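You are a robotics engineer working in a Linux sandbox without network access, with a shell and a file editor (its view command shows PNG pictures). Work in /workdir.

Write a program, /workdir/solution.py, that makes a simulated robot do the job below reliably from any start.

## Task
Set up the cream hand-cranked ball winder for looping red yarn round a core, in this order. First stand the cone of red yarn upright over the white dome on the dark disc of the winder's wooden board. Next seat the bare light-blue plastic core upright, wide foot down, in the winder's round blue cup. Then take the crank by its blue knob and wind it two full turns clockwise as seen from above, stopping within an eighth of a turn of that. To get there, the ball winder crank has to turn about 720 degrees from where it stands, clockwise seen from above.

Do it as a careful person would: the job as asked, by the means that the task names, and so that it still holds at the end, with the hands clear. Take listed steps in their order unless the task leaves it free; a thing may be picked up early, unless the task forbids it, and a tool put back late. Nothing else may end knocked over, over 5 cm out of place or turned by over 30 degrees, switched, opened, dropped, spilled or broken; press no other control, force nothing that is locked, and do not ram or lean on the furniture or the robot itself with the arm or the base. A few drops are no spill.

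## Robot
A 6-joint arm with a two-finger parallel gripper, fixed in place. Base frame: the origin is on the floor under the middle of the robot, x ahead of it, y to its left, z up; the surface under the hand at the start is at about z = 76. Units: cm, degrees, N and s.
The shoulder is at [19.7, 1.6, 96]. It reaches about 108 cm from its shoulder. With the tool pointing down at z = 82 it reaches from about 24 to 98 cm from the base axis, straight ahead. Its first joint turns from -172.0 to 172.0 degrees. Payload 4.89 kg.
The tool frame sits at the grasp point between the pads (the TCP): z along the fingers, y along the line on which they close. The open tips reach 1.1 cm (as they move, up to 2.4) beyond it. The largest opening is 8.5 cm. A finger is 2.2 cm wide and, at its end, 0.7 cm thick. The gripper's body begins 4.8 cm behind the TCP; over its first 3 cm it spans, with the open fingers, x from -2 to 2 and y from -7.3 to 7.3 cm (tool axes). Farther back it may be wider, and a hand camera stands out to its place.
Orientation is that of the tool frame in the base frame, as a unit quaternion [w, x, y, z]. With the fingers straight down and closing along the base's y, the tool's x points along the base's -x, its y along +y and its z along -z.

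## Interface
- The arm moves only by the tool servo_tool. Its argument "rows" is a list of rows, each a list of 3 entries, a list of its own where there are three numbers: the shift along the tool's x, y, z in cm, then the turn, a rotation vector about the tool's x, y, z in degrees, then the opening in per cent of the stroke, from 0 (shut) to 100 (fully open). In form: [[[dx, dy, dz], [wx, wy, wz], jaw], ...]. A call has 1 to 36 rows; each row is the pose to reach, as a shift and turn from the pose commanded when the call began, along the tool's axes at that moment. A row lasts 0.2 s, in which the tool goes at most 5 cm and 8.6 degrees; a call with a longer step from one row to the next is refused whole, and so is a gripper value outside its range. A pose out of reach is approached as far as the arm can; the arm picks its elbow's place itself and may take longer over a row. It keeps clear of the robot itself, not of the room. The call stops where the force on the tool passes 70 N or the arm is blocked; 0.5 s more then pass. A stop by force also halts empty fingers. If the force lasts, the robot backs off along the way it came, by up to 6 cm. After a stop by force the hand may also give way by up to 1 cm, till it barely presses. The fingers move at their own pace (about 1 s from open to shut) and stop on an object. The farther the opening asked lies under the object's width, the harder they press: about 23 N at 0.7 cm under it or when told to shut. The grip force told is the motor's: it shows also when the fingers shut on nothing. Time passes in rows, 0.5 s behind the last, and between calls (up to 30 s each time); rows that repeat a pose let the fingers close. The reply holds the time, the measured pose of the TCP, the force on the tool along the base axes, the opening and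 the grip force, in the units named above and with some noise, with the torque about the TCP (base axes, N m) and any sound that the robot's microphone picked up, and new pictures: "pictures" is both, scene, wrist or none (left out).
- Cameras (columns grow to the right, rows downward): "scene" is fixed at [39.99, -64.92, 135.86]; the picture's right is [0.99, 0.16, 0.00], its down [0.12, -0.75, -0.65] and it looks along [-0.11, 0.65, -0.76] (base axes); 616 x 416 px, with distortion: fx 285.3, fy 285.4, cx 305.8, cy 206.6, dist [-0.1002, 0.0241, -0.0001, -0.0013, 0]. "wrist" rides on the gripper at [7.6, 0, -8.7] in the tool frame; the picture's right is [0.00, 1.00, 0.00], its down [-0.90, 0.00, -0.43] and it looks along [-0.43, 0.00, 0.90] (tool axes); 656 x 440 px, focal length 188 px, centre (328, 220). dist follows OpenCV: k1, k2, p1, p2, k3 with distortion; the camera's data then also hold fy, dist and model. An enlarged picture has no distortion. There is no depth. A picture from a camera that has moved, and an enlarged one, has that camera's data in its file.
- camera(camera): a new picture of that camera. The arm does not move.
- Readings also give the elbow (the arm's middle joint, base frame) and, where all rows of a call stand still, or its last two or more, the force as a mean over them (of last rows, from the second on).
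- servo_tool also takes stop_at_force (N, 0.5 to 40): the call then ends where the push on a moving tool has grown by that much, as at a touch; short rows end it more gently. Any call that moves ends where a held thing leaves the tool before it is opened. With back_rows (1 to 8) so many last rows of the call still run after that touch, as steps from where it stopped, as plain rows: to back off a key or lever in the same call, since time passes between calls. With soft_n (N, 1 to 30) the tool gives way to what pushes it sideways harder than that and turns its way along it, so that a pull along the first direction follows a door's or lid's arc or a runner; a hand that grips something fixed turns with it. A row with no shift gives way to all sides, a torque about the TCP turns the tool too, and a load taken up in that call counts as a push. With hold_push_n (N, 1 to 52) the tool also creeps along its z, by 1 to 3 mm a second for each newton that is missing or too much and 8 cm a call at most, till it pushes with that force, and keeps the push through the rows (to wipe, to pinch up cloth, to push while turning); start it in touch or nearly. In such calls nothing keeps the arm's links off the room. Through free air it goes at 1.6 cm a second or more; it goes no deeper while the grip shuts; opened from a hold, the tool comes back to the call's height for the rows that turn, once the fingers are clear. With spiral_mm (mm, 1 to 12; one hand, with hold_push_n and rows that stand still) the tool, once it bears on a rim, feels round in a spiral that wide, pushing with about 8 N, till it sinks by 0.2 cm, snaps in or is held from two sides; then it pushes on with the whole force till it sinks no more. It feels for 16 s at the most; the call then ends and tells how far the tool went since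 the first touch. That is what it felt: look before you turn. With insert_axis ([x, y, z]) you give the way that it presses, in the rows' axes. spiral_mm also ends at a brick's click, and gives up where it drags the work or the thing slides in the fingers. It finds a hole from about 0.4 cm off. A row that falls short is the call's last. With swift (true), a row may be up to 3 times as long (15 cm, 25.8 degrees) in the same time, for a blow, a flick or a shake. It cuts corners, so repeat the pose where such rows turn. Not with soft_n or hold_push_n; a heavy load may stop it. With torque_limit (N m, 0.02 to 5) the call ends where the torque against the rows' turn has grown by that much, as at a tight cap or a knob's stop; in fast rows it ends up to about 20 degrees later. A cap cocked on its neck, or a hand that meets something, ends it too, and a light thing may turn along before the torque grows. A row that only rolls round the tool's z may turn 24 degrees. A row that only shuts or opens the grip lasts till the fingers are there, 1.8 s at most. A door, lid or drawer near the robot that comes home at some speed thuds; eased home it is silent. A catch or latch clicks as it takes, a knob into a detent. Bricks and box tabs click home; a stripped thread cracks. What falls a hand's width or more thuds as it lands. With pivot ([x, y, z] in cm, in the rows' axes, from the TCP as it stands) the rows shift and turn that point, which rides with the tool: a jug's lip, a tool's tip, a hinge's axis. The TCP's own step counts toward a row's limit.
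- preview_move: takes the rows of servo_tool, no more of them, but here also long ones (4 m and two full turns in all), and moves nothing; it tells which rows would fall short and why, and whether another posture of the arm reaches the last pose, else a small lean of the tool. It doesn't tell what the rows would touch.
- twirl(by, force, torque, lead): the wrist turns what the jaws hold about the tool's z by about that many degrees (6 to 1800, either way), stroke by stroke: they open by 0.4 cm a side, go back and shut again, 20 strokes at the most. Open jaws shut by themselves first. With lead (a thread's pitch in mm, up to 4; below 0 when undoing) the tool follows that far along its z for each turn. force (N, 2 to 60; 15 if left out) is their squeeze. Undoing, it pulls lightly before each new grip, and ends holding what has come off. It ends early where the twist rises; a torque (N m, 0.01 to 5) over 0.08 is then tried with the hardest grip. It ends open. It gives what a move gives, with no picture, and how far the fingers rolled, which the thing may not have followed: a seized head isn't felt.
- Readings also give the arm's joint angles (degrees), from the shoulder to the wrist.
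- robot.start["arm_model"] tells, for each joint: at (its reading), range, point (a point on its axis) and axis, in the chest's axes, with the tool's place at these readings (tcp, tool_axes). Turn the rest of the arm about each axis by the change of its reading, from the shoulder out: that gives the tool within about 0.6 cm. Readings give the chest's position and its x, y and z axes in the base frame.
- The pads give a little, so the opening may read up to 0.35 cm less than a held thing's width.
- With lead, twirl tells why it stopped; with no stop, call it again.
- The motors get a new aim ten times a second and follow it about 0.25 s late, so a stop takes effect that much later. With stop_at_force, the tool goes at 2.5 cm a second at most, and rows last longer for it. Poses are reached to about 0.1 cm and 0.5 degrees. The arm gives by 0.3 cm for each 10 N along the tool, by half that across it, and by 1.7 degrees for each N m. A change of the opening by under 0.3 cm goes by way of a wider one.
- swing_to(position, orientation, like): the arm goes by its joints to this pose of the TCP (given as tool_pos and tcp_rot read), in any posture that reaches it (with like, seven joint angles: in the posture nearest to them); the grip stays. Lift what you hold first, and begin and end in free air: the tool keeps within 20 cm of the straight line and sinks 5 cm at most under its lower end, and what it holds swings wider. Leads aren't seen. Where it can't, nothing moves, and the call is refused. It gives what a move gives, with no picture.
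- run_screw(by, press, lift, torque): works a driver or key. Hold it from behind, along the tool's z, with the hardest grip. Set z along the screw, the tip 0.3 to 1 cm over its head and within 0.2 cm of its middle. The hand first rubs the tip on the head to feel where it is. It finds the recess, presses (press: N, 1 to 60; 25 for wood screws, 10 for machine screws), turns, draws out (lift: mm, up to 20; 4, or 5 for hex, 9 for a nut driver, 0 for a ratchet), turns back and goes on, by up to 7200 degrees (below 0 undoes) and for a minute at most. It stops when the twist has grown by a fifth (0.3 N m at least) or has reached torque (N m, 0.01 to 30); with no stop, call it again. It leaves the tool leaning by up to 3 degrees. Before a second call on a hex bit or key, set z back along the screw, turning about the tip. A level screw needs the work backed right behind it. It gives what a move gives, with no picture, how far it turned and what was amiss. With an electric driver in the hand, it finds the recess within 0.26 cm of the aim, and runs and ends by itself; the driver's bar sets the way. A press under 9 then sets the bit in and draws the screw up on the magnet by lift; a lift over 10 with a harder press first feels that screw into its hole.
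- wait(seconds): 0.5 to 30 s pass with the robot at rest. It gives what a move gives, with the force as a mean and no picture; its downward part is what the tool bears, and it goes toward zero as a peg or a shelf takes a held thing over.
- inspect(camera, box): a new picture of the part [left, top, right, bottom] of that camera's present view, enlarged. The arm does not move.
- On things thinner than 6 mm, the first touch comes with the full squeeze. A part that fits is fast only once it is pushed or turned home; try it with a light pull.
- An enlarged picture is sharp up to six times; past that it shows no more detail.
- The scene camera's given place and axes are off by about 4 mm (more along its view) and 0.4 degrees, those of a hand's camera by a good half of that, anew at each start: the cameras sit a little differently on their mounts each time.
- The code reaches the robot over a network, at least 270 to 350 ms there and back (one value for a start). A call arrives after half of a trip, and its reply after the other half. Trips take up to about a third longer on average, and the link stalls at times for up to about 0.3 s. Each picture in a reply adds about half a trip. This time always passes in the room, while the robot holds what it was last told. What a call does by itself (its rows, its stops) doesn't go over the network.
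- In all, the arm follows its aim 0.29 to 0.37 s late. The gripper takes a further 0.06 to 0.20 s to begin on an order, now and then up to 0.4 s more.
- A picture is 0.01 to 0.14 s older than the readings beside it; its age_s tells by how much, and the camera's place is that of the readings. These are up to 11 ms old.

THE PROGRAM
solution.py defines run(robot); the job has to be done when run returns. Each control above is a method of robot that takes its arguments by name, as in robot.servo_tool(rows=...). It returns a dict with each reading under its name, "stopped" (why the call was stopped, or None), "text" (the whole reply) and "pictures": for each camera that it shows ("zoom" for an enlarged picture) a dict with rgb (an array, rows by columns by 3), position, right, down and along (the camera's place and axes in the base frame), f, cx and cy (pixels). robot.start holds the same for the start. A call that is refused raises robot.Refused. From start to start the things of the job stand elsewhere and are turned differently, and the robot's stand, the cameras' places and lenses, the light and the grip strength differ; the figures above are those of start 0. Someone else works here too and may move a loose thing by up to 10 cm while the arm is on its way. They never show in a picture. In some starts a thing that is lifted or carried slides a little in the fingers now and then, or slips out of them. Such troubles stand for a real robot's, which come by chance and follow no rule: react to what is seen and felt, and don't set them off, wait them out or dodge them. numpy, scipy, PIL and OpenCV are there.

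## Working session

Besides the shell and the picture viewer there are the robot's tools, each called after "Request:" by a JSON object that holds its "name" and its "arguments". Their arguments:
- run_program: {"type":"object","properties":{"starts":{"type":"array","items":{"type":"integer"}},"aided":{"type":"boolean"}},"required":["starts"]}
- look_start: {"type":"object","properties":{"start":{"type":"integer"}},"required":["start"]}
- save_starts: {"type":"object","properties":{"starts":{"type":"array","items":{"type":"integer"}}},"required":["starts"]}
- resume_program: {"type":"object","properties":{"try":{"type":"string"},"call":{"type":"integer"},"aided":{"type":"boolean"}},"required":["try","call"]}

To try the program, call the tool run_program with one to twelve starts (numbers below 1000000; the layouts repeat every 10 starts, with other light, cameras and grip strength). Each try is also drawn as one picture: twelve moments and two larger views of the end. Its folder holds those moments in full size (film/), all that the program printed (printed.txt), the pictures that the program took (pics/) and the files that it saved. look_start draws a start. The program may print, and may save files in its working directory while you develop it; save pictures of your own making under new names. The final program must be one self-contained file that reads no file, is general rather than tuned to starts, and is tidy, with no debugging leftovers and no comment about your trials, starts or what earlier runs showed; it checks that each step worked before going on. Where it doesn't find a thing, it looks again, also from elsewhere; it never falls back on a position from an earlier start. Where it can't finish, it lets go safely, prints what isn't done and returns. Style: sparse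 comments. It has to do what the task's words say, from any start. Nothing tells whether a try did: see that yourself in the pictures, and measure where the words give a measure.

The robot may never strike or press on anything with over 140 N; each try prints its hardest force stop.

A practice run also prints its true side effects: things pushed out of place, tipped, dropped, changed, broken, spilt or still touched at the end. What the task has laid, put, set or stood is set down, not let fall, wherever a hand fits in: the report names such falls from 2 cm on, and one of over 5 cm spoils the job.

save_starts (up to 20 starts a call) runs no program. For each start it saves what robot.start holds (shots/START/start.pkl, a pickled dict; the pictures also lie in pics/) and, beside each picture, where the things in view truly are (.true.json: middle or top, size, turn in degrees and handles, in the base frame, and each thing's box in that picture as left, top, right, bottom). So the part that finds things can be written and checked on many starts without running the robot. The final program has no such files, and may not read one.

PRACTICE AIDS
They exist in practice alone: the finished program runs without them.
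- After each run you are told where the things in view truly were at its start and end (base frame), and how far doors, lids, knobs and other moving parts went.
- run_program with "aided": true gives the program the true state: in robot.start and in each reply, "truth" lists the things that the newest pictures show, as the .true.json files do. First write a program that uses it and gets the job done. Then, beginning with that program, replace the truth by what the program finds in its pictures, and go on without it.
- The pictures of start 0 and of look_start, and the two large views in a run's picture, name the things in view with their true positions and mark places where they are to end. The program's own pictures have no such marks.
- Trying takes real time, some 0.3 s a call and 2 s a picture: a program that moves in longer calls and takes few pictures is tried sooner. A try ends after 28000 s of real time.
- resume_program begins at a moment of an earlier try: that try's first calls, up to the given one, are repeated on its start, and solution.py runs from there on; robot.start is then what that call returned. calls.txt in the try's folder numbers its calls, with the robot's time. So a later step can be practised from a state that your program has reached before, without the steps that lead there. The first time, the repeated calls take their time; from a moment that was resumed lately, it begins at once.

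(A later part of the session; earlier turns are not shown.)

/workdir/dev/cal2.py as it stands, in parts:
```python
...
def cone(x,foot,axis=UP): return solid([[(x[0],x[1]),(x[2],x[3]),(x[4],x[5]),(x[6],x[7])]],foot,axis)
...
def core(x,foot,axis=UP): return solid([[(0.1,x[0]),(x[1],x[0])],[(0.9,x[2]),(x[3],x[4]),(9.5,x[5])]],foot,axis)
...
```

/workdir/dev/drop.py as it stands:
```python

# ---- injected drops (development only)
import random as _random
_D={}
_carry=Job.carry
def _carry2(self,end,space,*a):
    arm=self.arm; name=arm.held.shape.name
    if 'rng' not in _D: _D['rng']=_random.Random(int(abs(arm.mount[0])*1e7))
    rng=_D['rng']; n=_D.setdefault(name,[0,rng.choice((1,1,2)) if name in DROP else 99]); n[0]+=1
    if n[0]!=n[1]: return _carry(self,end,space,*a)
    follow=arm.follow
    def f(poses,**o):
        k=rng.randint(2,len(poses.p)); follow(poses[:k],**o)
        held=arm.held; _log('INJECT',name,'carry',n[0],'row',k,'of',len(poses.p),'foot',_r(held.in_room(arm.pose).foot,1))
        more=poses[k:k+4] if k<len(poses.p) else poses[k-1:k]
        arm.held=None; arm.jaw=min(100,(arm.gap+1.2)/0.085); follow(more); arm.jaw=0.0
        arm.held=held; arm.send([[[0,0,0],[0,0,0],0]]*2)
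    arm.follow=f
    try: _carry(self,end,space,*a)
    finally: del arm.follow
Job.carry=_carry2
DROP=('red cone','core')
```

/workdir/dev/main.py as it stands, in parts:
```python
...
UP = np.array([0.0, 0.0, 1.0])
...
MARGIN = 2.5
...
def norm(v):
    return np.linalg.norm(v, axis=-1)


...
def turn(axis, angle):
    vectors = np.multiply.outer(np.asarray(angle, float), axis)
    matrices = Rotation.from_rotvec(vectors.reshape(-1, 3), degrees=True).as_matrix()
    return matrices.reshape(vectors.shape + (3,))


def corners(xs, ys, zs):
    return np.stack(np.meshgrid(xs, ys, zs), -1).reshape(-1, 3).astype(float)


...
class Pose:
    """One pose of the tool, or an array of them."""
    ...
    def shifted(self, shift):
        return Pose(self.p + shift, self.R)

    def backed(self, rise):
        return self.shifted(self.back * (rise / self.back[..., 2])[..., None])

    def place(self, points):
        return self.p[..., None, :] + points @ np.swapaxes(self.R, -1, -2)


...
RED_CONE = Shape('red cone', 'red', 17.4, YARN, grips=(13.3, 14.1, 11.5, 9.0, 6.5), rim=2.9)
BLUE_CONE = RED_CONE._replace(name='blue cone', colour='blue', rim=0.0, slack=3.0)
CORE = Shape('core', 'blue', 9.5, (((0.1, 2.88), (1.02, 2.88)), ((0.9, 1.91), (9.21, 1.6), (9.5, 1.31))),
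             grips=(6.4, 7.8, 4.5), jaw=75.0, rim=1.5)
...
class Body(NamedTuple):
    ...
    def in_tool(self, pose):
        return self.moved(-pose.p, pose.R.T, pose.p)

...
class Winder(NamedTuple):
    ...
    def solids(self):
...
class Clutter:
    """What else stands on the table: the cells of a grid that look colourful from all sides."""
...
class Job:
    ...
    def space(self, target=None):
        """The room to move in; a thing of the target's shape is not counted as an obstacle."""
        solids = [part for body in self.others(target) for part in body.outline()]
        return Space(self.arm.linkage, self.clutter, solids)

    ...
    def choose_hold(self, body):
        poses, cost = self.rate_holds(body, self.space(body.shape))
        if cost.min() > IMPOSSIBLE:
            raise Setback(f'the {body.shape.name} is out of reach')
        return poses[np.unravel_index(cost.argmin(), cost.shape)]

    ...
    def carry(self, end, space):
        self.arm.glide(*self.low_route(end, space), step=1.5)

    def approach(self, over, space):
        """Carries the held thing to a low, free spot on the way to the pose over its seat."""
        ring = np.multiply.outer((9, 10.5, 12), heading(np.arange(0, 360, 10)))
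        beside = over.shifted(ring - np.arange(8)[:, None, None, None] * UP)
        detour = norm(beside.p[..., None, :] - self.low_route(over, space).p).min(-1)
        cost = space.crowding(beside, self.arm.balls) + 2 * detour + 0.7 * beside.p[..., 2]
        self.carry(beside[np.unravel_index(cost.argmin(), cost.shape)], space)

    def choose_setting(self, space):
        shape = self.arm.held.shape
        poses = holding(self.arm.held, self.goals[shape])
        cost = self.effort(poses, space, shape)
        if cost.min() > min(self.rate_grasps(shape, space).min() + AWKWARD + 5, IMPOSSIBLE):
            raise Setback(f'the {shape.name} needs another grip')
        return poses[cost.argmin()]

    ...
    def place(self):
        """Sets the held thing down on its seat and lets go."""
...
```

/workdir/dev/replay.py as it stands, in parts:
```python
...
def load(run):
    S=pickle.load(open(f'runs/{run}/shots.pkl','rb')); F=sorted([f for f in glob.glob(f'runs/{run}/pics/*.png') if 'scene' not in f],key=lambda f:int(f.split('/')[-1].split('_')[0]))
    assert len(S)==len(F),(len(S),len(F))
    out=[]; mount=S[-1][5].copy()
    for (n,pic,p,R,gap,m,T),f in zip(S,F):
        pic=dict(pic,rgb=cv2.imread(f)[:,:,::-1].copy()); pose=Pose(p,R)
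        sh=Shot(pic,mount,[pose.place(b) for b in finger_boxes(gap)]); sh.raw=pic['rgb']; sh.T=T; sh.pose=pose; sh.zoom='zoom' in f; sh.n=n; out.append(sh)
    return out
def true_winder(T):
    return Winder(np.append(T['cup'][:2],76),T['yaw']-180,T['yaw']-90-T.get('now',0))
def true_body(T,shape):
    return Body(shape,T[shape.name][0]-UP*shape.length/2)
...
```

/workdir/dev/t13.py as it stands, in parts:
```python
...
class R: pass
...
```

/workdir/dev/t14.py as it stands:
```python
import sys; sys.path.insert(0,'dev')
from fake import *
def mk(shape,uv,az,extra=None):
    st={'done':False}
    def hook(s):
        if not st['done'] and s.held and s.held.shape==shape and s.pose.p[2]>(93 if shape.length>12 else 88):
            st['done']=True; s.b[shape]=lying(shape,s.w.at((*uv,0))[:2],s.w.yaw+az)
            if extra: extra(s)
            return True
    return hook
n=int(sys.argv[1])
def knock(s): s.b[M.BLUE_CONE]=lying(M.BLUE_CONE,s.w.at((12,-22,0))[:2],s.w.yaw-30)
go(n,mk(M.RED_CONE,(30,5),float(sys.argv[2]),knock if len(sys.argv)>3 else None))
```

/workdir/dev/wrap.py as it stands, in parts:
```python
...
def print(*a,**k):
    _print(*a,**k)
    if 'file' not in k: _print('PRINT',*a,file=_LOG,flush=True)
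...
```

View /tmp/a.png

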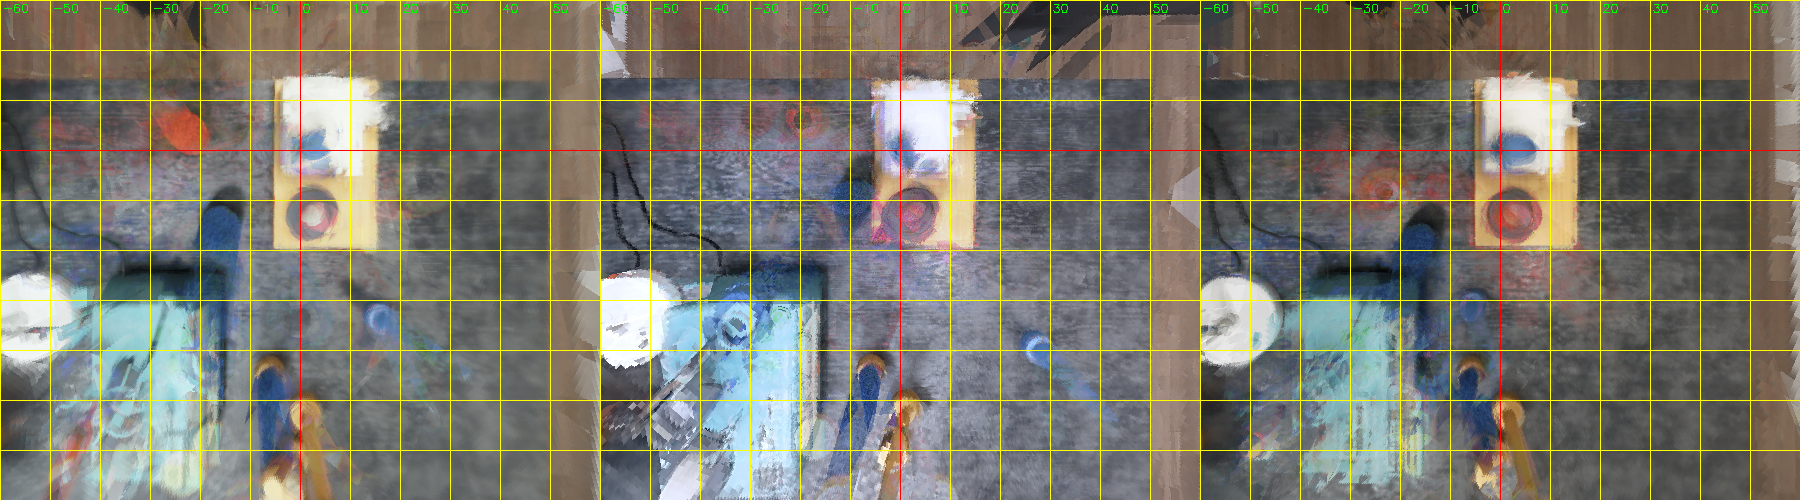

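```bash
cd /workdir; cat > dev/t18.py <<'E'
import sys,glob,os,re; sys.path.insert(0,'dev')
from t13 import *
def box(q,lo,hi): return norm(np.maximum(np.maximum(np.array(lo)-q,q-np.array(hi)),0))
def clear(q):
    d=[box(q,(23.8,-37.5,0),(53.8,-15.3,6.4)),box(q,(23,-34,0),(31,-24,17.7))]
    for c in ((43.5,-6),(52,1)): d.append(np.hypot(np.maximum(norm(q[...,:2]-c)-2.8,0),np.maximum(q[...,2]-8,0)))
    return np.min(d,0)
runs=[r[5:] for r in sorted(glob.glob('runs/01[12456]_*')) if os.path.exists(r+'/shots.pkl')][int(sys.argv[1])::2]
im=np.full((800,900,3),255,np.uint8); P=lambda q:np.rint(np.stack([(q[...,0]+20)*11,(33-q[...,1])*11],-1)).astype(np.int32)
for run in runs:
    log=open(f'runs/{run}/log.txt').read(); S=load(run); out=[]
    for sh,pat in ((RED_CONE,r'recheck call (\d+) red cone.*\npicked'),(CORE,r'recheck call (\d+) core.*\npicked')):
        m=re.search(pat,log)
        if not m: continue
        n=int(m[1]); V=[s for s in S if s.n<=n]
        r=R(); r.start=pickle.load(open(f'shots/{int(run.split("start")[1])%40}/start.pkl','rb'))
        j=Job(r); j.winder=W=true_winder(V[-1].T); j.clutter=Clutter(W,[s for s in V[1:] if not s.zoom]); j.goals={RED_CONE:Body(RED_CONE,W.cone_seat),CORE:Body(CORE,W.core_seat)}
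        try:
            for k in (RED_CONE,BLUE_CONE,CORE): j.bodies[k]=true_body(V[-1].T,k)
        except KeyError: continue
        if sh==CORE: j.bodies[RED_CONE]=j.goals[RED_CONE]
        body=j.bodies[sh]; a=j.arm; a.aim=V[-1].pose; hold=j.choose_hold(body); j.bodies.pop(sh); a.held=body.in_tool(hold); a.reading=dict(a.reading,finger_gap=sh.width); a.aim=hold.backed(MARGIN)
        ways=[]
        def glide(*keys,**o): ways.extend(keys); a.aim=keys[-1]
        a.glide=glide; sp=j.space(); up=(sh.rim+1.8)*UP
        j.approach(j.choose_setting(sp).shifted(up),sp); j.carry(j.choose_setting(sp).shifted(up),sp)
        way=Pose(np.array([k.p for k in ways]),np.array([k.R for k in ways])); B=a.balls; L=lambda p:(p-W.origin)@turn(UP,W.yaw)
        pts=way.place(B[:,:3]); feet=L(way.place(a.held.foot[None])[:,0])
        near=min((np.hypot(np.maximum(norm((pts-b.foot)[...,:2])-np.interp(pts[...,2]-b.foot[2],(1.7,17),(4.3,3.1)),0),np.maximum(pts[...,2]-b.foot[2]-17.4,0))-B[:,3]).min() for b in j.bodies.values() if b.shape!=CORE)
        out.append(f'{sh.name}: clutter {(clear(L(pts))-B[:,3]).min():.1f} cones {near:.1f} len {norm(np.diff(feet,axis=0)).sum():.0f} top {feet[:,2].max():.1f} high {norm(np.diff(feet,axis=0))[feet[1:,2]>5].sum():.0f}')
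        cv2.polylines(im,[P(feet)],False,(0,0,255) if sh==RED_CONE else (255,0,0))
        cv2.circle(im,tuple(P(L(j.bodies[BLUE_CONE].foot)).tolist()),3,(0,150,0),-1)
    print(run,out,flush=True)
for so in W.solids(): cv2.polylines(im,[cv2.convexHull(P(L(so)))],True,(90,90,90))
cv2.polylines(im,[cv2.convexHull(P(corners((23.8,53.8),(-37.5,-15.3),(0,))))],True,(0,0,0))
cv2.imwrite(f'/tmp/p{sys.argv[1]}.png',im)
E
(python dev/t18.py 0 > /tmp/o1 2>&1 &  python dev/t18.py 1 > /tmp/o2 2>&1; wait); sort /tmp/o1 /tmp/o2; python -c "
import cv2,numpy as np
cv2.imwrite('/tmp/a.png',np.minimum(cv2.imread('/tmp/p0.png'),cv2.imread('/tmp/p1.png')))"
```

```text
011_start20 ['red cone: clutter 3.4 cones 2.9 len 54 top 6.5 high 10', 'core: clutter 25.7 cones 3.6 len 38 top 9.7 high 18']
011_start21 ['red cone: clutter 16.8 cones 3.2 len 47 top 9.5 high 32', 'core: clutter 22.1 cones 2.6 len 53 top 9.7 high 18']
011_start22 ['red cone: clutter 15.5 cones 2.6 len 34 top 8.5 high 23', 'core: clutter 13.9 cones 2.1 len 40 top 9.7 high 19']
011_start23 ['red cone: clutter 11.6 cones 2.8 len 29 top 6.5 high 10', 'core: clutter 20.4 cones 2.7 len 41 top 9.7 high 18']
011_start24 ['red cone: clutter 11.3 cones 2.8 len 26 top 6.5 high 10', 'core: clutter 7.8 cones 3.0 len 53 top 9.7 high 19']
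011_start25 ['red cone: clutter 13.6 cones 2.7 len 26 top 6.5 high 10', 'core: clutter 11.3 cones 3.2 len 53 top 9.7 high 19']
011_start26 ['red cone: clutter 2.3 cones 2.0 len 51 top 6.5 high 10', 'core: clutter 25.6 cones 3.1 len 34 top 9.7 high 19']
011_start27 ['red cone: clutter 15.4 cones 4.2 len 31 top 7.5 high 16', 'core: clutter 18.5 cones 3.3 len 49 top 9.7 high 17']
011_start28 ['red cone: clutter 14.1 cones 2.8 len 30 top 7.5 high 18', 'core: clutter 9.0 cones 2.8 len 52 top 9.7 high 21']
011_start29 ['red cone: clutter 2.1 cones 2.3 len 56 top 6.5 high 10', 'core: clutter 18.2 cones 3.3 len 42 top 9.7 high 18']
012_start30 ['red cone: clutter 1.6 cones 2.9 len 55 top 6.5 high 10']
012_start31 ['red cone: clutter 16.8 cones 3.2 len 47 top 9.5 high 32']
012_start32 ['red cone: clutter 2.6 cones 2.3 len 53 top 6.5 high 10', 'core: clutter 21.7 cones 4.8 len 45 top 9.7 high 17']
012_start33 ['red cone: clutter 11.6 cones 2.8 len 29 top 6.5 high 10', 'core: clutter 16.2 cones 3.1 len 42 top 9.7 high 19']
012_start34 ['red cone: clutter 11.3 cones 2.8 len 26 top 6.5 high 10', 'core: clutter 7.0 cones 2.8 len 54 top 9.7 high 19']
012_start35 ['red cone: clutter 13.6 cones 2.7 len 26 top 6.5 high 10']
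012_start36 ['red cone: clutter 1.1 cones 2.4 len 51 top 6.5 high 10', 'core: clutter 24.2 cones 2.4 len 31 top 9.7 high 18']
012_start37 ['red cone: clutter 13.8 cones 2.5 len 31 top 6.5 high 11', 'core: clutter 18.5 cones 3.3 len 49 top 9.7 high 17']
014_start30 ['red cone: clutter 15.5 cones 1.9 len 34 top 8.5 high 25', 'core: clutter 25.5 cones 2.1 len 37 top 9.7 high 18']
014_start31 ['red cone: clutter 16.8 cones 3.2 len 47 top 9.5 high 32']
014_start33 ['red cone: clutter 11.6 cones 2.8 len 29 top 6.5 high 10', 'core: clutter 23.9 cones 3.1 len 35 top 9.7 high 20']
014_start35 ['red cone: clutter 13.6 cones 2.7 len 26 top 6.5 high 10', 'core: clutter 14.4 cones 3.5 len 46 top 9.7 high 18']
014_start38 ['red cone: clutter 13.7 cones 1.8 len 27 top 6.5 high 11', 'core: clutter 12.4 cones 2.9 len 56 top 9.7 high 17']
014_start39 ['red cone: clutter 1.4 cones 2.2 len 58 top 6.5 high 10', 'core: clutter 16.5 cones 3.6 len 51 top 9.7 high 17']
015_start17 ['red cone: clutter 13.8 cones 2.5 len 31 top 6.5 high 11', 'core: clutter 18.5 cones 3.3 len 49 top 9.7 high 17']
015_start2 ['red cone: clutter 15.5 cones 2.6 len 34 top 8.5 high 23', 'core: clutter 20.0 cones 2.4 len 45 top 9.7 high 19']
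015_start31 ['red cone: clutter 16.9 cones 3.1 len 47 top 9.5 high 33', 'core: clutter 22.2 cones 2.7 len 52 top 9.7 high 18']
015_start38 ['red cone: clutter 13.7 cones 1.8 len 27 top 6.5 high 11', 'core: clutter 7.2 cones 3.1 len 64 top 9.7 high 19']
015_start39 ['red cone: clutter 15.3 cones 2.0 len 43 top 8.5 high 23', 'core: clutter 25.6 cones 2.1 len 40 top 9.7 high 18']
015_start6 ['red cone: clutter 2.0 cones 2.3 len 50 top 6.5 high 10', 'core: clutter 24.2 cones 2.4 len 31 top 9.7 high 18']
016_start13 ['red cone: clutter 11.6 cones 2.8 len 29 top 6.5 high 10', 'core: clutter 21.4 cones 4.4 len 50 top 9.7 high 18']
016_start17 ['red cone: clutter 13.8 cones 2.5 len 31 top 6.5 high 11', 'core: clutter 20.3 cones 3.5 len 42 top 9.7 high 18']
016_start20 ['red cone: clutter 3.4 cones 2.9 len 54 top 6.5 high 10', 'core: clutter 25.5 cones 2.1 len 37 top 9.7 high 18']
016_start21 ['red cone: clutter 16.9 cones 3.1 len 47 top 9.5 high 32', 'core: clutter 18.9 cones 3.4 len 54 top 9.7 high 20']
016_start24 ['red cone: clutter 10.4 cones 2.9 len 29 top 6.5 high 11', 'core: clutter 8.1 cones 2.3 len 47 top 9.7 high 16']
016_start25 ['red cone: clutter 13.6 cones 2.7 len 26 top 6.5 high 10', 'core: clutter 12.4 cones 4.3 len 56 top 9.7 high 19']
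016_start27 ['red cone: clutter 15.4 cones 4.2 len 31 top 7.5 high 16', 'core: clutter 18.5 cones 3.3 len 49 top 9.7 high 17']
016_start36 ['red cone: clutter 1.8 cones 2.5 len 52 top 6.5 high 10', 'core: clutter 24.2 cones 2.4 len 31 top 9.7 high 18']
```

View /tmp/a.png

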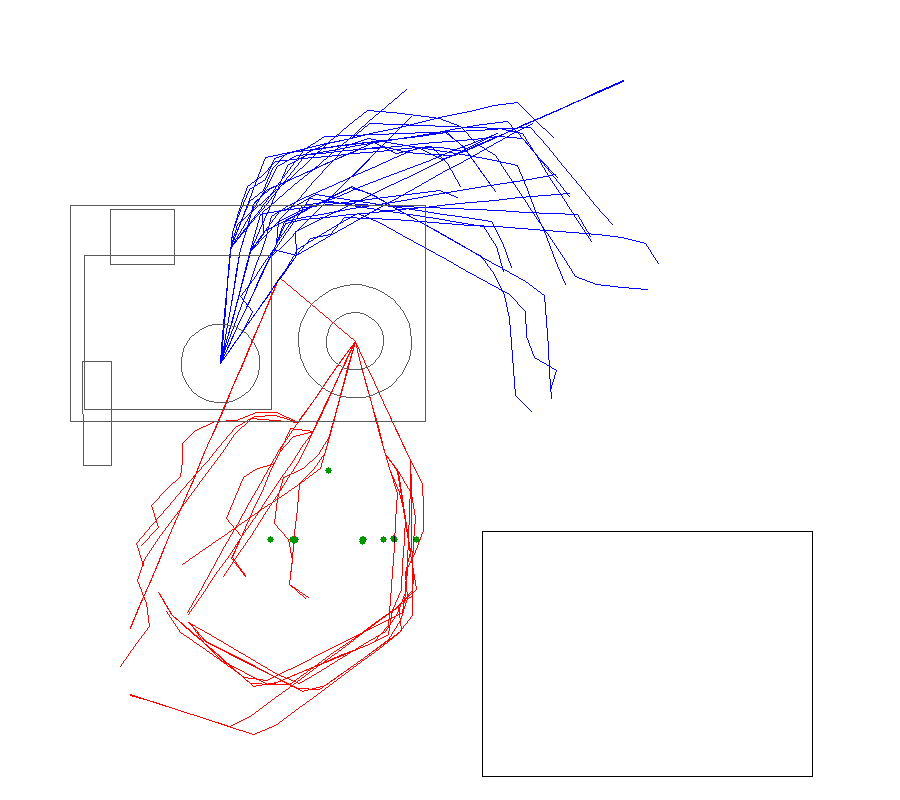

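```bash
cd /workdir; python dev/t14.py 3 40 2>&1 | tail -4; python dev/t14.py 7 -20 k 2>&1 | tail -4; cat dev/main.py dev/wrap.py dev/drop.py > solution.py
```

```text
Trying again: the red cone slipped out.
Trying again: the red cone needs another grip.
Done: the crank has turned 720 degrees.
3 cone [ 0.01  0.   -0.01] core [-0.04 -0.   -0.12] crank 720 clock 245 cpu 39
Trying again: the red cone slipped out.
Trying again: the red cone needs another grip.
Done: the crank has turned 720 degrees.
7 cone [-0.04  0.34 -0.26] core [-0.03 -0.   -0.01] crank 720 clock 313 cpu 46
```

Request:
{"name": "run_program", "arguments": {"starts": [27,25,26,29,32,31,28,34], "aided": true}}

```text
start 27: the program ran to its end; ended at 738 s after 309 calls; force stops 0; side effects: feed cone tipped; picture: runs/017_start27/film.png
truly, at the start (base frame, cm): small yarn cone middle [39.2, -33.0, 84.7], turned -58.0 degrees; ball winder cone seat top [69.6, -25.8, 77.8], turned 135.0 degrees; ball winder core middle [93.3, -30.5, 80.7], turned 93.0 degrees; ball winder chuck top [59.5, -18.5, 81.4], turned 135.0 degrees; ball winder crank middle [65.1, -2.8, 82.3], turned to 0.0 degrees (shut 0.0, open 360.0); spool winder guide arm middle [58.0, -55.9, 89.0], turned to 0.0 degrees (shut 0.0, open 75.0); small yarn cone middle [58.7, -40.3, 84.7], turned 135.0 degrees; spool winder cord middle [32.1, -59.7, 76.6]; desk lamp plug middle [20.5, -64.1, 82.8], turned 135.0 degrees; spool winder plug middle [13.7, -57.3, 82.8], turned 135.0 degrees; desk lamp cord middle [29.0, -67.2, 76.7]; spool winder chuck middle [63.6, -65.1, 83.5], turned to -0.0 degrees (shut 0.0, open 360.0); spool winder run key middle [68.6, -54.4, 82.4], slid to -0.0 (shut 0.0, open 0.2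); desk lamp middle [53.0, -85.5, 98.8], turned 45.0 degrees; ball winder guide arm middle [49.5, -12.7, 86.8], turned to 0.0 degrees (shut 0.0, open 75.0); desk lamp switch middle [51.2, -77.1, 78.2], slid to -0.0 (shut 0.0, open 0.2)
truly, at the end (base frame, cm): small yarn cone middle [53.6, -33.5, 79.5], turned -78.0 degrees; ball winder cone seat top [69.6, -25.8, 77.8], turned 135.0 degrees; ball winder core middle [64.7, -23.4, 79.6], turned 148.0 degrees; ball winder chuck top [59.5, -18.5, 81.4], turned 135.0 degrees; ball winder crank middle [64.7, -2.5, 82.3], turned to -7.1 degrees (shut 0.0, open 360.0); small yarn cone middle [58.7, -40.3, 84.7], turned 135.0 degrees; ball winder chuck middle [59.5, -18.5, 81.1], turned to -28.5 degrees (shut 0.0, open 360.0); ball winder guide arm middle [49.5, -12.7, 86.8], turned to 0.0 degrees (shut 0.0, open 75.0); spool winder guide arm middle [58.0, -55.9, 89.0], turned to 0.0 degrees (shut 0.0, open 75.0); spool winder run key middle [68.6, -54.4, 82.4], slid to -0.0 (shut 0.0, open 0.2); spool winder chuck middle [63.6, -65.1, 83.5], turned to -0.0 degrees (shut 0.0, open 360.0); spool winder middle [68.6, -64.3, 80.8], turned 135.0 degrees; full spool middle [86.3, -53.7, 81.1], turned 135.0 degrees
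truly, parts that move: ball winder crank turns from 0 (shut) to 360 (open) degrees: 0 at the start, -7.8 to 0 on the way, -7.1 at the end; spool winder guide arm turns from 0 (shut) to 75 (open) degrees: 0 at the start, 0 to 0 on the way, 0 at the end; spool winder chuck turns from 0 (shut) to 360 (open) degrees: -0 at the start, -0 to -0 on the way, -0 at the end; spool winder run key slides from 0 (shut) to 2 (open) mm: -0 at the start, -0 to -0 on the way, -0 at the end; ball winder guide arm turns from 0 (shut) to 75 (open) degrees: 0 at the start, 0 to 0 on the way, 0 at the end; desk lamp switch slides from 0 (shut) to 2 (open) mm: -0 at the start, -0 to -0 on the way, -0 at the end; ball winder chuck turns from 0 (shut) to 360 (open) degrees: 0 at the start, -31.3 to 0 on the way, -28.5 at the end; counter zero key slides from 0 (shut) to 2 (open) mm: -0 at the start, -0 to -0 on the way, -0 at the end
Trying again: the red cone does not go into its seat.
Trying again: the core is not standing in its seat.
Trying again: the core is out of reach.
Trying again: the core is out of reach.
Trying again: the core is out of reach.
Trying again: the core is out of reach.
Trying again: the core is out of reach.
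Trying again: the core is out of reach.
Trying again: the core is out of reach.
Trying again: the core is out of reach.
Stopped: the core could not be put in place. Not done: seat the core in the cup; wind the crank two turns.

start 25: the program ran to its end; ended at 647 s after 239 calls; force stops 0; side effects: none; picture: runs/017_start25/film.png
truly, at the start (base frame, cm): small yarn cone middle [40.3, -36.5, 84.7], turned 16.0 degrees; ball winder cone seat top [66.1, -29.3, 77.8], turned 135.0 degrees; ball winder core middle [87.5, -40.3, 80.7], turned 32.0 degrees; ball winder chuck top [56.0, -22.1, 81.4], turned 135.0 degrees; ball winder crank middle [61.5, -6.4, 82.3], turned to 0.0 degrees (shut 0.0, open 360.0); ball winder guide arm middle [45.9, -16.3, 86.8], turned to 0.0 degrees (shut 0.0, open 75.0); ball winder chuck middle [56.0, -22.1, 81.1], turned to 0.0 degrees (shut 0.0, open 360.0); small yarn cone middle [55.9, -44.5, 84.7], turned 135.0 degrees; spool winder guide arm middle [54.4, -59.4, 89.0], turned to 0.0 degrees (shut 0.0, open 75.0); spool winder run key middle [65.1, -58.0, 82.4], slid to -0.0 (shut 0.0, open 0.2)
truly, at the end (base frame, cm): small yarn cone middle [66.2, -29.1, 86.5], turned 81.0 degrees; ball winder cone seat top [66.1, -29.3, 77.8], turned 135.0 degrees; ball winder core middle [55.9, -22.1, 86.1], turned -132.0 degrees; ball winder chuck top [56.0, -22.1, 81.4], turned 135.0 degrees; ball winder crank middle [61.5, -6.3, 82.3], turned to 719.1 degrees (shut 0.0, open 360.0); ball winder guide arm middle [45.9, -16.3, 86.8], turned to 0.0 degrees (shut 0.0, open 75.0); ball winder chuck middle [56.0, -22.1, 81.1], turned to 2876.6 degrees (shut 0.0, open 360.0); small yarn cone middle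 [55.9, -44.5, 84.7], turned 135.0 degrees; spool winder guide arm middle [54.4, -59.4, 89.0], turned to 0.0 degrees (shut 0.0, open 75.0)
truly, parts that move: ball winder crank turns from 0 (shut) to 360 (open) degrees: 0 at the start, -1.9 to 719.2 on the way, 719.1 at the end; ball winder guide arm turns from 0 (shut) to 75 (open) degrees: 0 at the start, 0 to 0 on the way, 0 at the end; ball winder chuck turns from 0 (shut) to 360 (open) degrees: 0 at the start, -7.6 to 2876.8 on the way, 2876.6 at the end; spool winder guide arm turns from 0 (shut) to 75 (open) degrees: 0 at the start, 0 to 0 on the way, 0 at the end; spool winder run key slides from 0 (shut) to 2 (open) mm: -0 at the start, -0 to -0 on the way, -0 at the end; counter zero key slides from 0 (shut) to 2 (open) mm: -0 at the start, -0 to -0 on the way, -0 at the end; spool winder chuck turns from 0 (shut) to 360 (open) degrees: -0 at the start, -0 to -0 on the way, -0 at the end
Trying again: the red cone slipped out.
Trying again: the core slipped out.
Trying again: the core needs another grip.
Trying again: the core needs another grip.
Trying again: the core needs another grip.
Done: the crank has turned 719 degrees.

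start 26: the program ran to its end; ended at 637 s after 257 calls; force stops 0; side effects: none; picture: runs/017_start26/film.png
truly, at the start (base frame, cm): small yarn cone middle [40.2, -30.9, 84.7], turned 57.0 degrees; ball winder cone seat top [69.6, -25.8, 77.8], turned 135.0 degrees; ball winder core middle [90.0, -14.9, 80.7], turned -67.0 degrees; ball winder chuck top [59.5, -18.5, 81.4], turned 135.0 degrees; ball winder crank middle [65.1, -2.8, 82.3], turned to 0.0 degrees (shut 0.0, open 360.0); spool winder plug middle [13.7, -57.3, 82.8], turned 135.0 degrees; desk lamp plug middle [20.5, -64.1, 82.8], turned 135.0 degrees; small yarn cone middle [52.9, -34.5, 84.7], turned 135.0 degrees; spool winder cord middle [32.1, -59.7, 76.6]; ball winder guide arm middle [49.5, -12.7, 86.8], turned to 0.0 degrees (shut 0.0, open 75.0); spool winder guide arm middle [58.0, -55.9, 89.0], turned to 0.0 degrees (shut 0.0, open 75.0)
truly, at the end (base frame, cm): small yarn cone middle [69.5, -25.6, 86.5], turned 149.0 degrees; ball winder core middle [59.6, -18.6, 86.1], turned -117.0 degrees; ball winder chuck top [59.5, -18.5, 81.4], turned 135.0 degrees; ball winder crank middle [65.0, -2.8, 82.3], turned to 719.0 degrees (shut 0.0, open 360.0); ball winder guide arm middle [49.5, -12.7, 86.8], turned to 0.0 degrees (shut 0.0, open 75.0); ball winder chuck middle [59.5, -18.5, 81.1], turned to 2876.2 degrees (shut 0.0, open 360.0); small yarn cone middle [52.9, -34.5, 84.7], turned 135.0 degrees; spool winder guide arm middle [58.0, -55.9, 89.0], turned to 0.0 degrees (shut 0.0, open 75.0)
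truly, parts that move: ball winder crank turns from 0 (shut) to 360 (open) degrees: 0 at the start, -1.7 to 719.1 on the way, 719 at the end; ball winder guide arm turns from 0 (shut) to 75 (open) degrees: 0 at the start, 0 to 0 on the way, 0 at the end; spool winder guide arm turns from 0 (shut) to 75 (open) degrees: 0 at the start, 0 to 0 on the way, 0 at the end; ball winder chuck turns from 0 (shut) to 360 (open) degrees: 0 at the start, -6.9 to 2876.4 on the way, 2876.2 at the end; spool winder run key slides from 0 (shut) to 2 (open) mm: -0 at the start, -0 to -0 on the way, -0 at the end; counter zero key slides from 0 (shut) to 2 (open) mm: -0 at the start, -0 to -0 on the way, -0 at the end; spool winder chuck turns from 0 (shut) to 360 (open) degrees: -0 at the start, -0 to -0 on the way, -0 at the end; desk lamp switch slides from 0 (shut) to 2 (open) mm: -0 at the start, -0 to -0 on the way, -0 at the end
Trying again: the red cone does not go into its seat.
Trying again: the core slipped out.
Done: the crank has turned 720 degrees.

start 29: the program ran to its end; ended at 600 s after 210 calls; force stops 0; side effects: none; picture: runs/017_start29/film.png
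truly, at the start (base frame, cm): small yarn cone middle [31.3, -31.9, 84.7], turned -145.0 degrees; ball winder cone seat top [69.6, -25.8, 77.8], turned 135.0 degrees; ball winder core middle [92.8, -32.5, 80.7], turned -120.0 degrees; ball winder chuck top [59.5, -18.5, 81.4], turned 135.0 degrees; ball winder crank middle [65.1, -2.8, 82.3], turned to 0.0 degrees (shut 0.0, open 360.0); small yarn cone middle [53.0, -34.6, 84.7], turned 135.0 degrees; spool winder guide arm middle [58.0, -55.9, 89.0], turned to 0.0 degrees (shut 0.0, open 75.0); ball winder guide arm middle [49.5, -12.7, 86.8], turned to 0.0 degrees (shut 0.0, open 75.0); ball winder chuck middle [59.5, -18.5, 81.1], turned to 0.0 degrees (shut 0.0, open 360.0); spool winder cord middle [32.1, -59.7, 76.6]; desk lamp plug middle [20.5, -64.1, 82.8], turned 135.0 degrees; spool winder chuck middle [63.6, -65.1, 83.5], turned to -0.0 degrees (shut 0.0, open 360.0)
truly, at the end (base frame, cm): small yarn cone middle [69.9, -25.8, 86.5], turned -99.0 degrees; ball winder cone seat top [69.6, -25.8, 77.8], turned 135.0 degrees; ball winder core middle [59.6, -18.5, 86.1], turned 64.0 degrees; ball winder chuck top [59.5, -18.5, 81.4], turned 135.0 degrees; ball winder crank middle [65.0, -2.8, 82.3], turned to 718.7 degrees (shut 0.0, open 360.0); ball winder guide arm middle [49.5, -12.7, 86.8], turned to 0.0 degrees (shut 0.0, open 75.0); ball winder chuck middle [59.5, -18.5, 81.1], turned to 2874.7 degrees (shut 0.0, open 360.0); small yarn cone middle [53.0, -34.6, 84.7], turned 135.0 degrees; spool winder guide arm middle [58.0, -55.9, 89.0], turned to 0.0 degrees (shut 0.0, open 75.0)
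truly, parts that move: ball winder crank turns from 0 (shut) to 360 (open) degrees: 0 at the start, 0 to 718.7 on the way, 718.7 at the end; spool winder guide arm turns from 0 (shut) to 75 (open) degrees: 0 at the start, 0 to 0 on the way, 0 at the end; ball winder guide arm turns from 0 (shut) to 75 (open) degrees: 0 at the start, 0 to 0 on the way, 0 at the end; ball winder chuck turns from 0 (shut) to 360 (open) degrees: 0 at the start, 0 to 2874.7 on the way, 2874.7 at the end; spool winder chuck turns from 0 (shut) to 360 (open) degrees: -0 at the start, -0 to -0 on the way, -0 at the end; spool winder run key slides from 0 (shut) to 2 (open) mm: -0 at the start, -0 to -0 on the way, -0 at the end; counter zero key slides from 0 (shut) to 2 (open) mm: -0 at the start, -0 to -0 on the way, -0 at the end
Trying again: the red cone slipped out.
Trying again: the core slipped out.
Trying again: the core slipped out.
Trying again: the core needs another grip.
Done: the crank has turned 719 degrees.

start 32: the program ran to its end; ended at 512 s after 170 calls; force stops 0; side effects: none; picture: runs/017_start32/film.png
truly, at the start (base frame, cm): small yarn cone middle [37.3, -25.3, 84.7], turned -176.0 degrees; ball winder cone seat top [66.1, -22.3, 77.8], turned 135.0 degrees; ball winder core middle [84.3, -24.0, 80.7], turned 128.0 degrees; ball winder chuck top [56.0, -15.0, 81.4], turned 135.0 degrees; ball winder crank middle [61.5, 0.7, 82.3], turned to 0.0 degrees (shut 0.0, open 360.0); ball winder guide arm middle [45.9, -9.2, 86.8], turned to 0.0 degrees (shut 0.0, open 75.0); ball winder chuck middle [56.0, -15.0, 81.1], turned to 0.0 degrees (shut 0.0, open 360.0); small yarn cone middle [49.3, -30.9, 84.7], turned 135.0 degrees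; spool winder guide arm middle [54.4, -52.3, 89.0], turned to 0.0 degrees (shut 0.0, open 75.0)
truly, at the end (base frame, cm): small yarn cone middle [65.9, -22.1, 86.5], turned -55.0 degrees; ball winder core middle [56.0, -14.8, 86.1], turned -176.0 degrees; ball winder chuck top [56.0, -15.0, 81.4], turned 135.0 degrees; ball winder crank middle [61.5, 0.8, 82.3], turned to 718.7 degrees (shut 0.0, open 360.0); ball winder guide arm middle [45.9, -9.2, 86.8], turned to 0.0 degrees (shut 0.0, open 75.0); ball winder chuck middle [56.0, -15.0, 81.1], turned to 2874.9 degrees (shut 0.0, open 360.0); small yarn cone middle [49.3, -30.9, 84.7], turned 135.0 degrees; spool winder guide arm middle [54.4, -52.3, 89.0], turned to 0.0 degrees (shut 0.0, open 75.0)
truly, parts that move: ball winder crank turns from 0 (shut) to 360 (open) degrees: 0 at the start, -2.4 to 718.7 on the way, 718.7 at the end; ball winder guide arm turns from 0 (shut) to 75 (open) degrees: 0 at the start, 0 to 0 on the way, 0 at the end; ball winder chuck turns from 0 (shut) to 360 (open) degrees: 0 at the start, -9.4 to 2874.9 on the way, 2874.9 at the end; spool winder guide arm turns from 0 (shut) to 75 (open) degrees: 0 at the start, 0 to 0 on the way, 0 at the end; spool winder run key slides from 0 (shut) to 2 (open) mm: -0 at the start, -0 to -0 on the way, -0 at the end; counter zero key slides from 0 (shut) to 2 (open) mm: -0 at the start, -0 to -0 on the way, -0 at the end; spool winder chuck turns from 0 (shut) to 360 (open) degrees: -0 at the start, -0 to -0 on the way, -0 at the end
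Trying again: the red cone slipped out.
Trying again: the core slipped out.
Done: the crank has turned 719 degrees.

start 31: the program ran to its end; ended at 523 s after 176 calls; force stops 0; side effects: none; picture: runs/017_start31/film.png
truly, at the start (base frame, cm): small yarn cone middle [36.1, -77.2, 84.7], turned 2.0 degrees; ball winder cone seat top [57.5, -49.0, 77.8], turned 180.0 degrees; ball winder core middle [83.9, -24.4, 80.7], turned 117.0 degrees; ball winder chuck top [45.2, -51.0, 81.4], turned 180.0 degrees; ball winder crank middle [38.0, -36.0, 82.3], turned to 0.0 degrees (shut 0.0, open 360.0); ball winder chuck middle [45.2, -51.0, 81.1], turned to 0.0 degrees (shut 0.0, open 360.0); ball winder guide arm middle [34.0, -54.0, 86.8], turned to 0.0 degrees (shut 0.0, open 75.0)
truly, at the end (base frame, cm): small yarn cone middle [57.3, -48.8, 86.5], turned 18.0 degrees; ball winder cone seat top [57.5, -49.0, 77.8], turned 180.0 degrees; ball winder core middle [45.1, -51.0, 86.1], turned 86.0 degrees; ball winder chuck top [45.2, -51.0, 81.4], turned 180.0 degrees; ball winder crank middle [38.0, -36.0, 82.3], turned to 720.6 degrees (shut 0.0, open 360.0); ball winder guide arm middle [34.0, -54.0, 86.8], turned to 0.0 degrees (shut 0.0, open 75.0); ball winder chuck middle [45.2, -51.0, 81.1], turned to 2882.6 degrees (shut 0.0, open 360.0); small yarn cone middle [55.0, -60.7, 84.8], turned 180.0 degrees
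truly, parts that move: ball winder crank turns from 0 (shut) to 360 (open) degrees: 0 at the start, 0 to 720.6 on the way, 720.6 at the end; ball winder chuck turns from 0 (shut) to 360 (open) degrees: 0 at the start, 0 to 2882.6 on the way, 2882.6 at the end; ball winder guide arm turns from 0 (shut) to 75 (open) degrees: 0 at the start, 0 to 0 on the way, 0 at the end; spool winder run key slides from 0 (shut) to 2 (open) mm: -0 at the start, -0 to -0 on the way, -0 at the end; spool winder guide arm turns from 0 (shut) to 75 (open) degrees: 0 at the start, 0 to 0 on the way, 0 at the end; counter zero key slides from 0 (shut) to 2 (open) mm: -0 at the start, -0 to -0 on the way, -0 at the end; spool winder chuck turns from 0 (shut) to 360 (open) degrees: -0 at the start, -0 to -0 on the way, -0 at the end
Trying again: the core is not standing in its seat.
Done: the crank has turned 719 degrees.

start 28: the program ran to its end; ended at 702 s after 294 calls; force stops 0; side effects: none; picture: runs/017_start28/film.png
truly, at the start (base frame, cm): small yarn cone middle [45.5, -34.7, 84.7], turned -133.0 degrees; ball winder cone seat top [69.6, -25.8, 77.8], turned 135.0 degrees; ball winder core middle [94.0, -43.0, 80.7], turned -100.0 degrees; ball winder chuck top [59.5, -18.5, 81.4], turned 135.0 degrees; ball winder crank middle [65.1, -2.8, 82.3], turned to 0.0 degrees (shut 0.0, open 360.0); small yarn cone middle [57.3, -38.9, 84.7], turned 135.0 degrees; spool winder guide arm middle [58.0, -55.9, 89.0], turned to 0.0 degrees (shut 0.0, open 75.0); ball winder guide arm middle [49.5, -12.7, 86.8], turned to 0.0 degrees (shut 0.0, open 75.0); ball winder chuck middle [59.5, -18.5, 81.1], turned to 0.0 degrees (shut 0.0, open 360.0);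 spool winder chuck middle [63.6, -65.1, 83.5], turned to -0.0 degrees (shut 0.0, open 360.0); counter zero key middle [73.2, -59.0, 82.4], slid to -0.0 (shut 0.0, open 0.2)
truly, at the end (base frame, cm): small yarn cone middle [69.5, -25.9, 86.5], turned -60.0 degrees; ball winder cone seat top [69.6, -25.8, 77.8], turned 135.0 degrees; ball winder core middle [59.6, -18.3, 86.1], turned -151.0 degrees; ball winder chuck top [59.5, -18.5, 81.4], turned 135.0 degrees; ball winder crank middle [65.0, -2.8, 82.3], turned to 718.8 degrees (shut 0.0, open 360.0); ball winder guide arm middle [49.5, -12.7, 86.8], turned to 0.0 degrees (shut 0.0, open 75.0); ball winder chuck middle [59.5, -18.5, 81.1], turned to 2875.1 degrees (shut 0.0, open 360.0); small yarn cone middle [57.3, -38.9, 84.7], turned 135.0 degrees; spool winder guide arm middle [58.0, -55.9, 89.0], turned to 0.0 degrees (shut 0.0, open 75.0)
truly, parts that move: ball winder crank turns from 0 (shut) to 360 (open) degrees: 0 at the start, -3.7 to 718.8 on the way, 718.8 at the end; spool winder guide arm turns from 0 (shut) to 75 (open) degrees: 0 at the start, 0 to 0 on the way, 0 at the end; ball winder guide arm turns from 0 (shut) to 75 (open) degrees: 0 at the start, 0 to 0 on the way, 0 at the end; ball winder chuck turns from 0 (shut) to 360 (open) degrees: 0 at the start, -14.9 to 2875.1 on the way, 2875.1 at the end; spool winder chuck turns from 0 (shut) to 360 (open) degrees: -0 at the start, -0 to -0 on the way, -0 at the end; counter zero key slides from 0 (shut) to 2 (open) mm: -0 at the start, -0 to -0 on the way, -0 at the end; spool winder run key slides from 0 (shut) to 2 (open) mm: -0 at the start, -0 to -0 on the way, -0 at the end; desk lamp switch slides from 0 (shut) to 2 (open)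 mm: -0 at the start, -0 to -0 on the way, -0 at the end
Trying again: the red cone slipped out.
Trying again: the red cone does not go into its seat.
Trying again: the red cone slipped out.
Done: the crank has turned 719 degrees.

start 34: the program ran to its end; ended at 537 s after 181 calls; force stops 0; side effects: none; picture: runs/017_start34/film.png
truly, at the start (base frame, cm): small yarn cone middle [45.0, -44.3, 84.7], turned -133.0 degrees; ball winder cone seat top [66.1, -29.3, 77.8], turned 135.0 degrees; ball winder core middle [73.5, -47.4, 80.7], turned 114.0 degrees; ball winder chuck top [56.0, -22.1, 81.4], turned 135.0 degrees; ball winder crank middle [61.5, -6.4, 82.3], turned to 0.0 degrees (shut 0.0, open 360.0); ball winder guide arm middle [45.9, -16.3, 86.8], turned to 0.0 degrees (shut 0.0, open 75.0); ball winder chuck middle [56.0, -22.1, 81.1], turned to 0.0 degrees (shut 0.0, open 360.0); small yarn cone middle [57.3, -46.0, 84.7], turned 135.0 degrees; spool winder guide arm middle [54.4, -59.4, 89.0], turned to 0.0 degrees (shut 0.0, open 75.0)
truly, at the end (base frame, cm): small yarn cone middle [66.1, -29.2, 86.5], turned 53.0 degrees; ball winder core middle [56.0, -22.0, 86.1], turned 128.0 degrees; ball winder chuck top [56.0, -22.1, 81.4], turned 135.0 degrees; ball winder crank middle [61.5, -6.3, 82.3], turned to 718.6 degrees (shut 0.0, open 360.0); ball winder guide arm middle [45.9, -16.3, 86.8], turned to 0.0 degrees (shut 0.0, open 75.0); ball winder chuck middle [56.0, -22.1, 81.1], turned to 2874.5 degrees (shut 0.0, open 360.0); small yarn cone middle [57.4, -46.1, 84.7], turned 135.0 degrees; spool winder guide arm middle [54.4, -59.4, 89.0], turned to 0.0 degrees (shut 0.0, open 75.0)
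truly, parts that move: ball winder crank turns from 0 (shut) to 360 (open) degrees: 0 at the start, -2.8 to 718.6 on the way, 718.6 at the end; ball winder guide arm turns from 0 (shut) to 75 (open) degrees: 0 at the start, 0 to 0 on the way, 0 at the end; ball winder chuck turns from 0 (shut) to 360 (open) degrees: 0 at the start, -11.3 to 2874.5 on the way, 2874.5 at the end; spool winder guide arm turns from 0 (shut) to 75 (open) degrees: 0 at the start, 0 to 0 on the way, 0 at the end; spool winder run key slides from 0 (shut) to 2 (open) mm: -0 at the start, -0 to -0 on the way, -0 at the end; counter zero key slides from 0 (shut) to 2 (open) mm: -0 at the start, -0 to -0 on the way, -0 at the end; spool winder chuck turns from 0 (shut) to 360 (open) degrees: -0 at the start, -0 to -0 on the way, -0 at the end; desk lamp switch slides from 0 (shut) to 2 (open) mm: -0 at the start, -0 to -0 on the way, -0 at the end
Trying again: the red cone slipped out.
Trying again: the core slipped out.
Done: the crank has turned 719 degrees.
```

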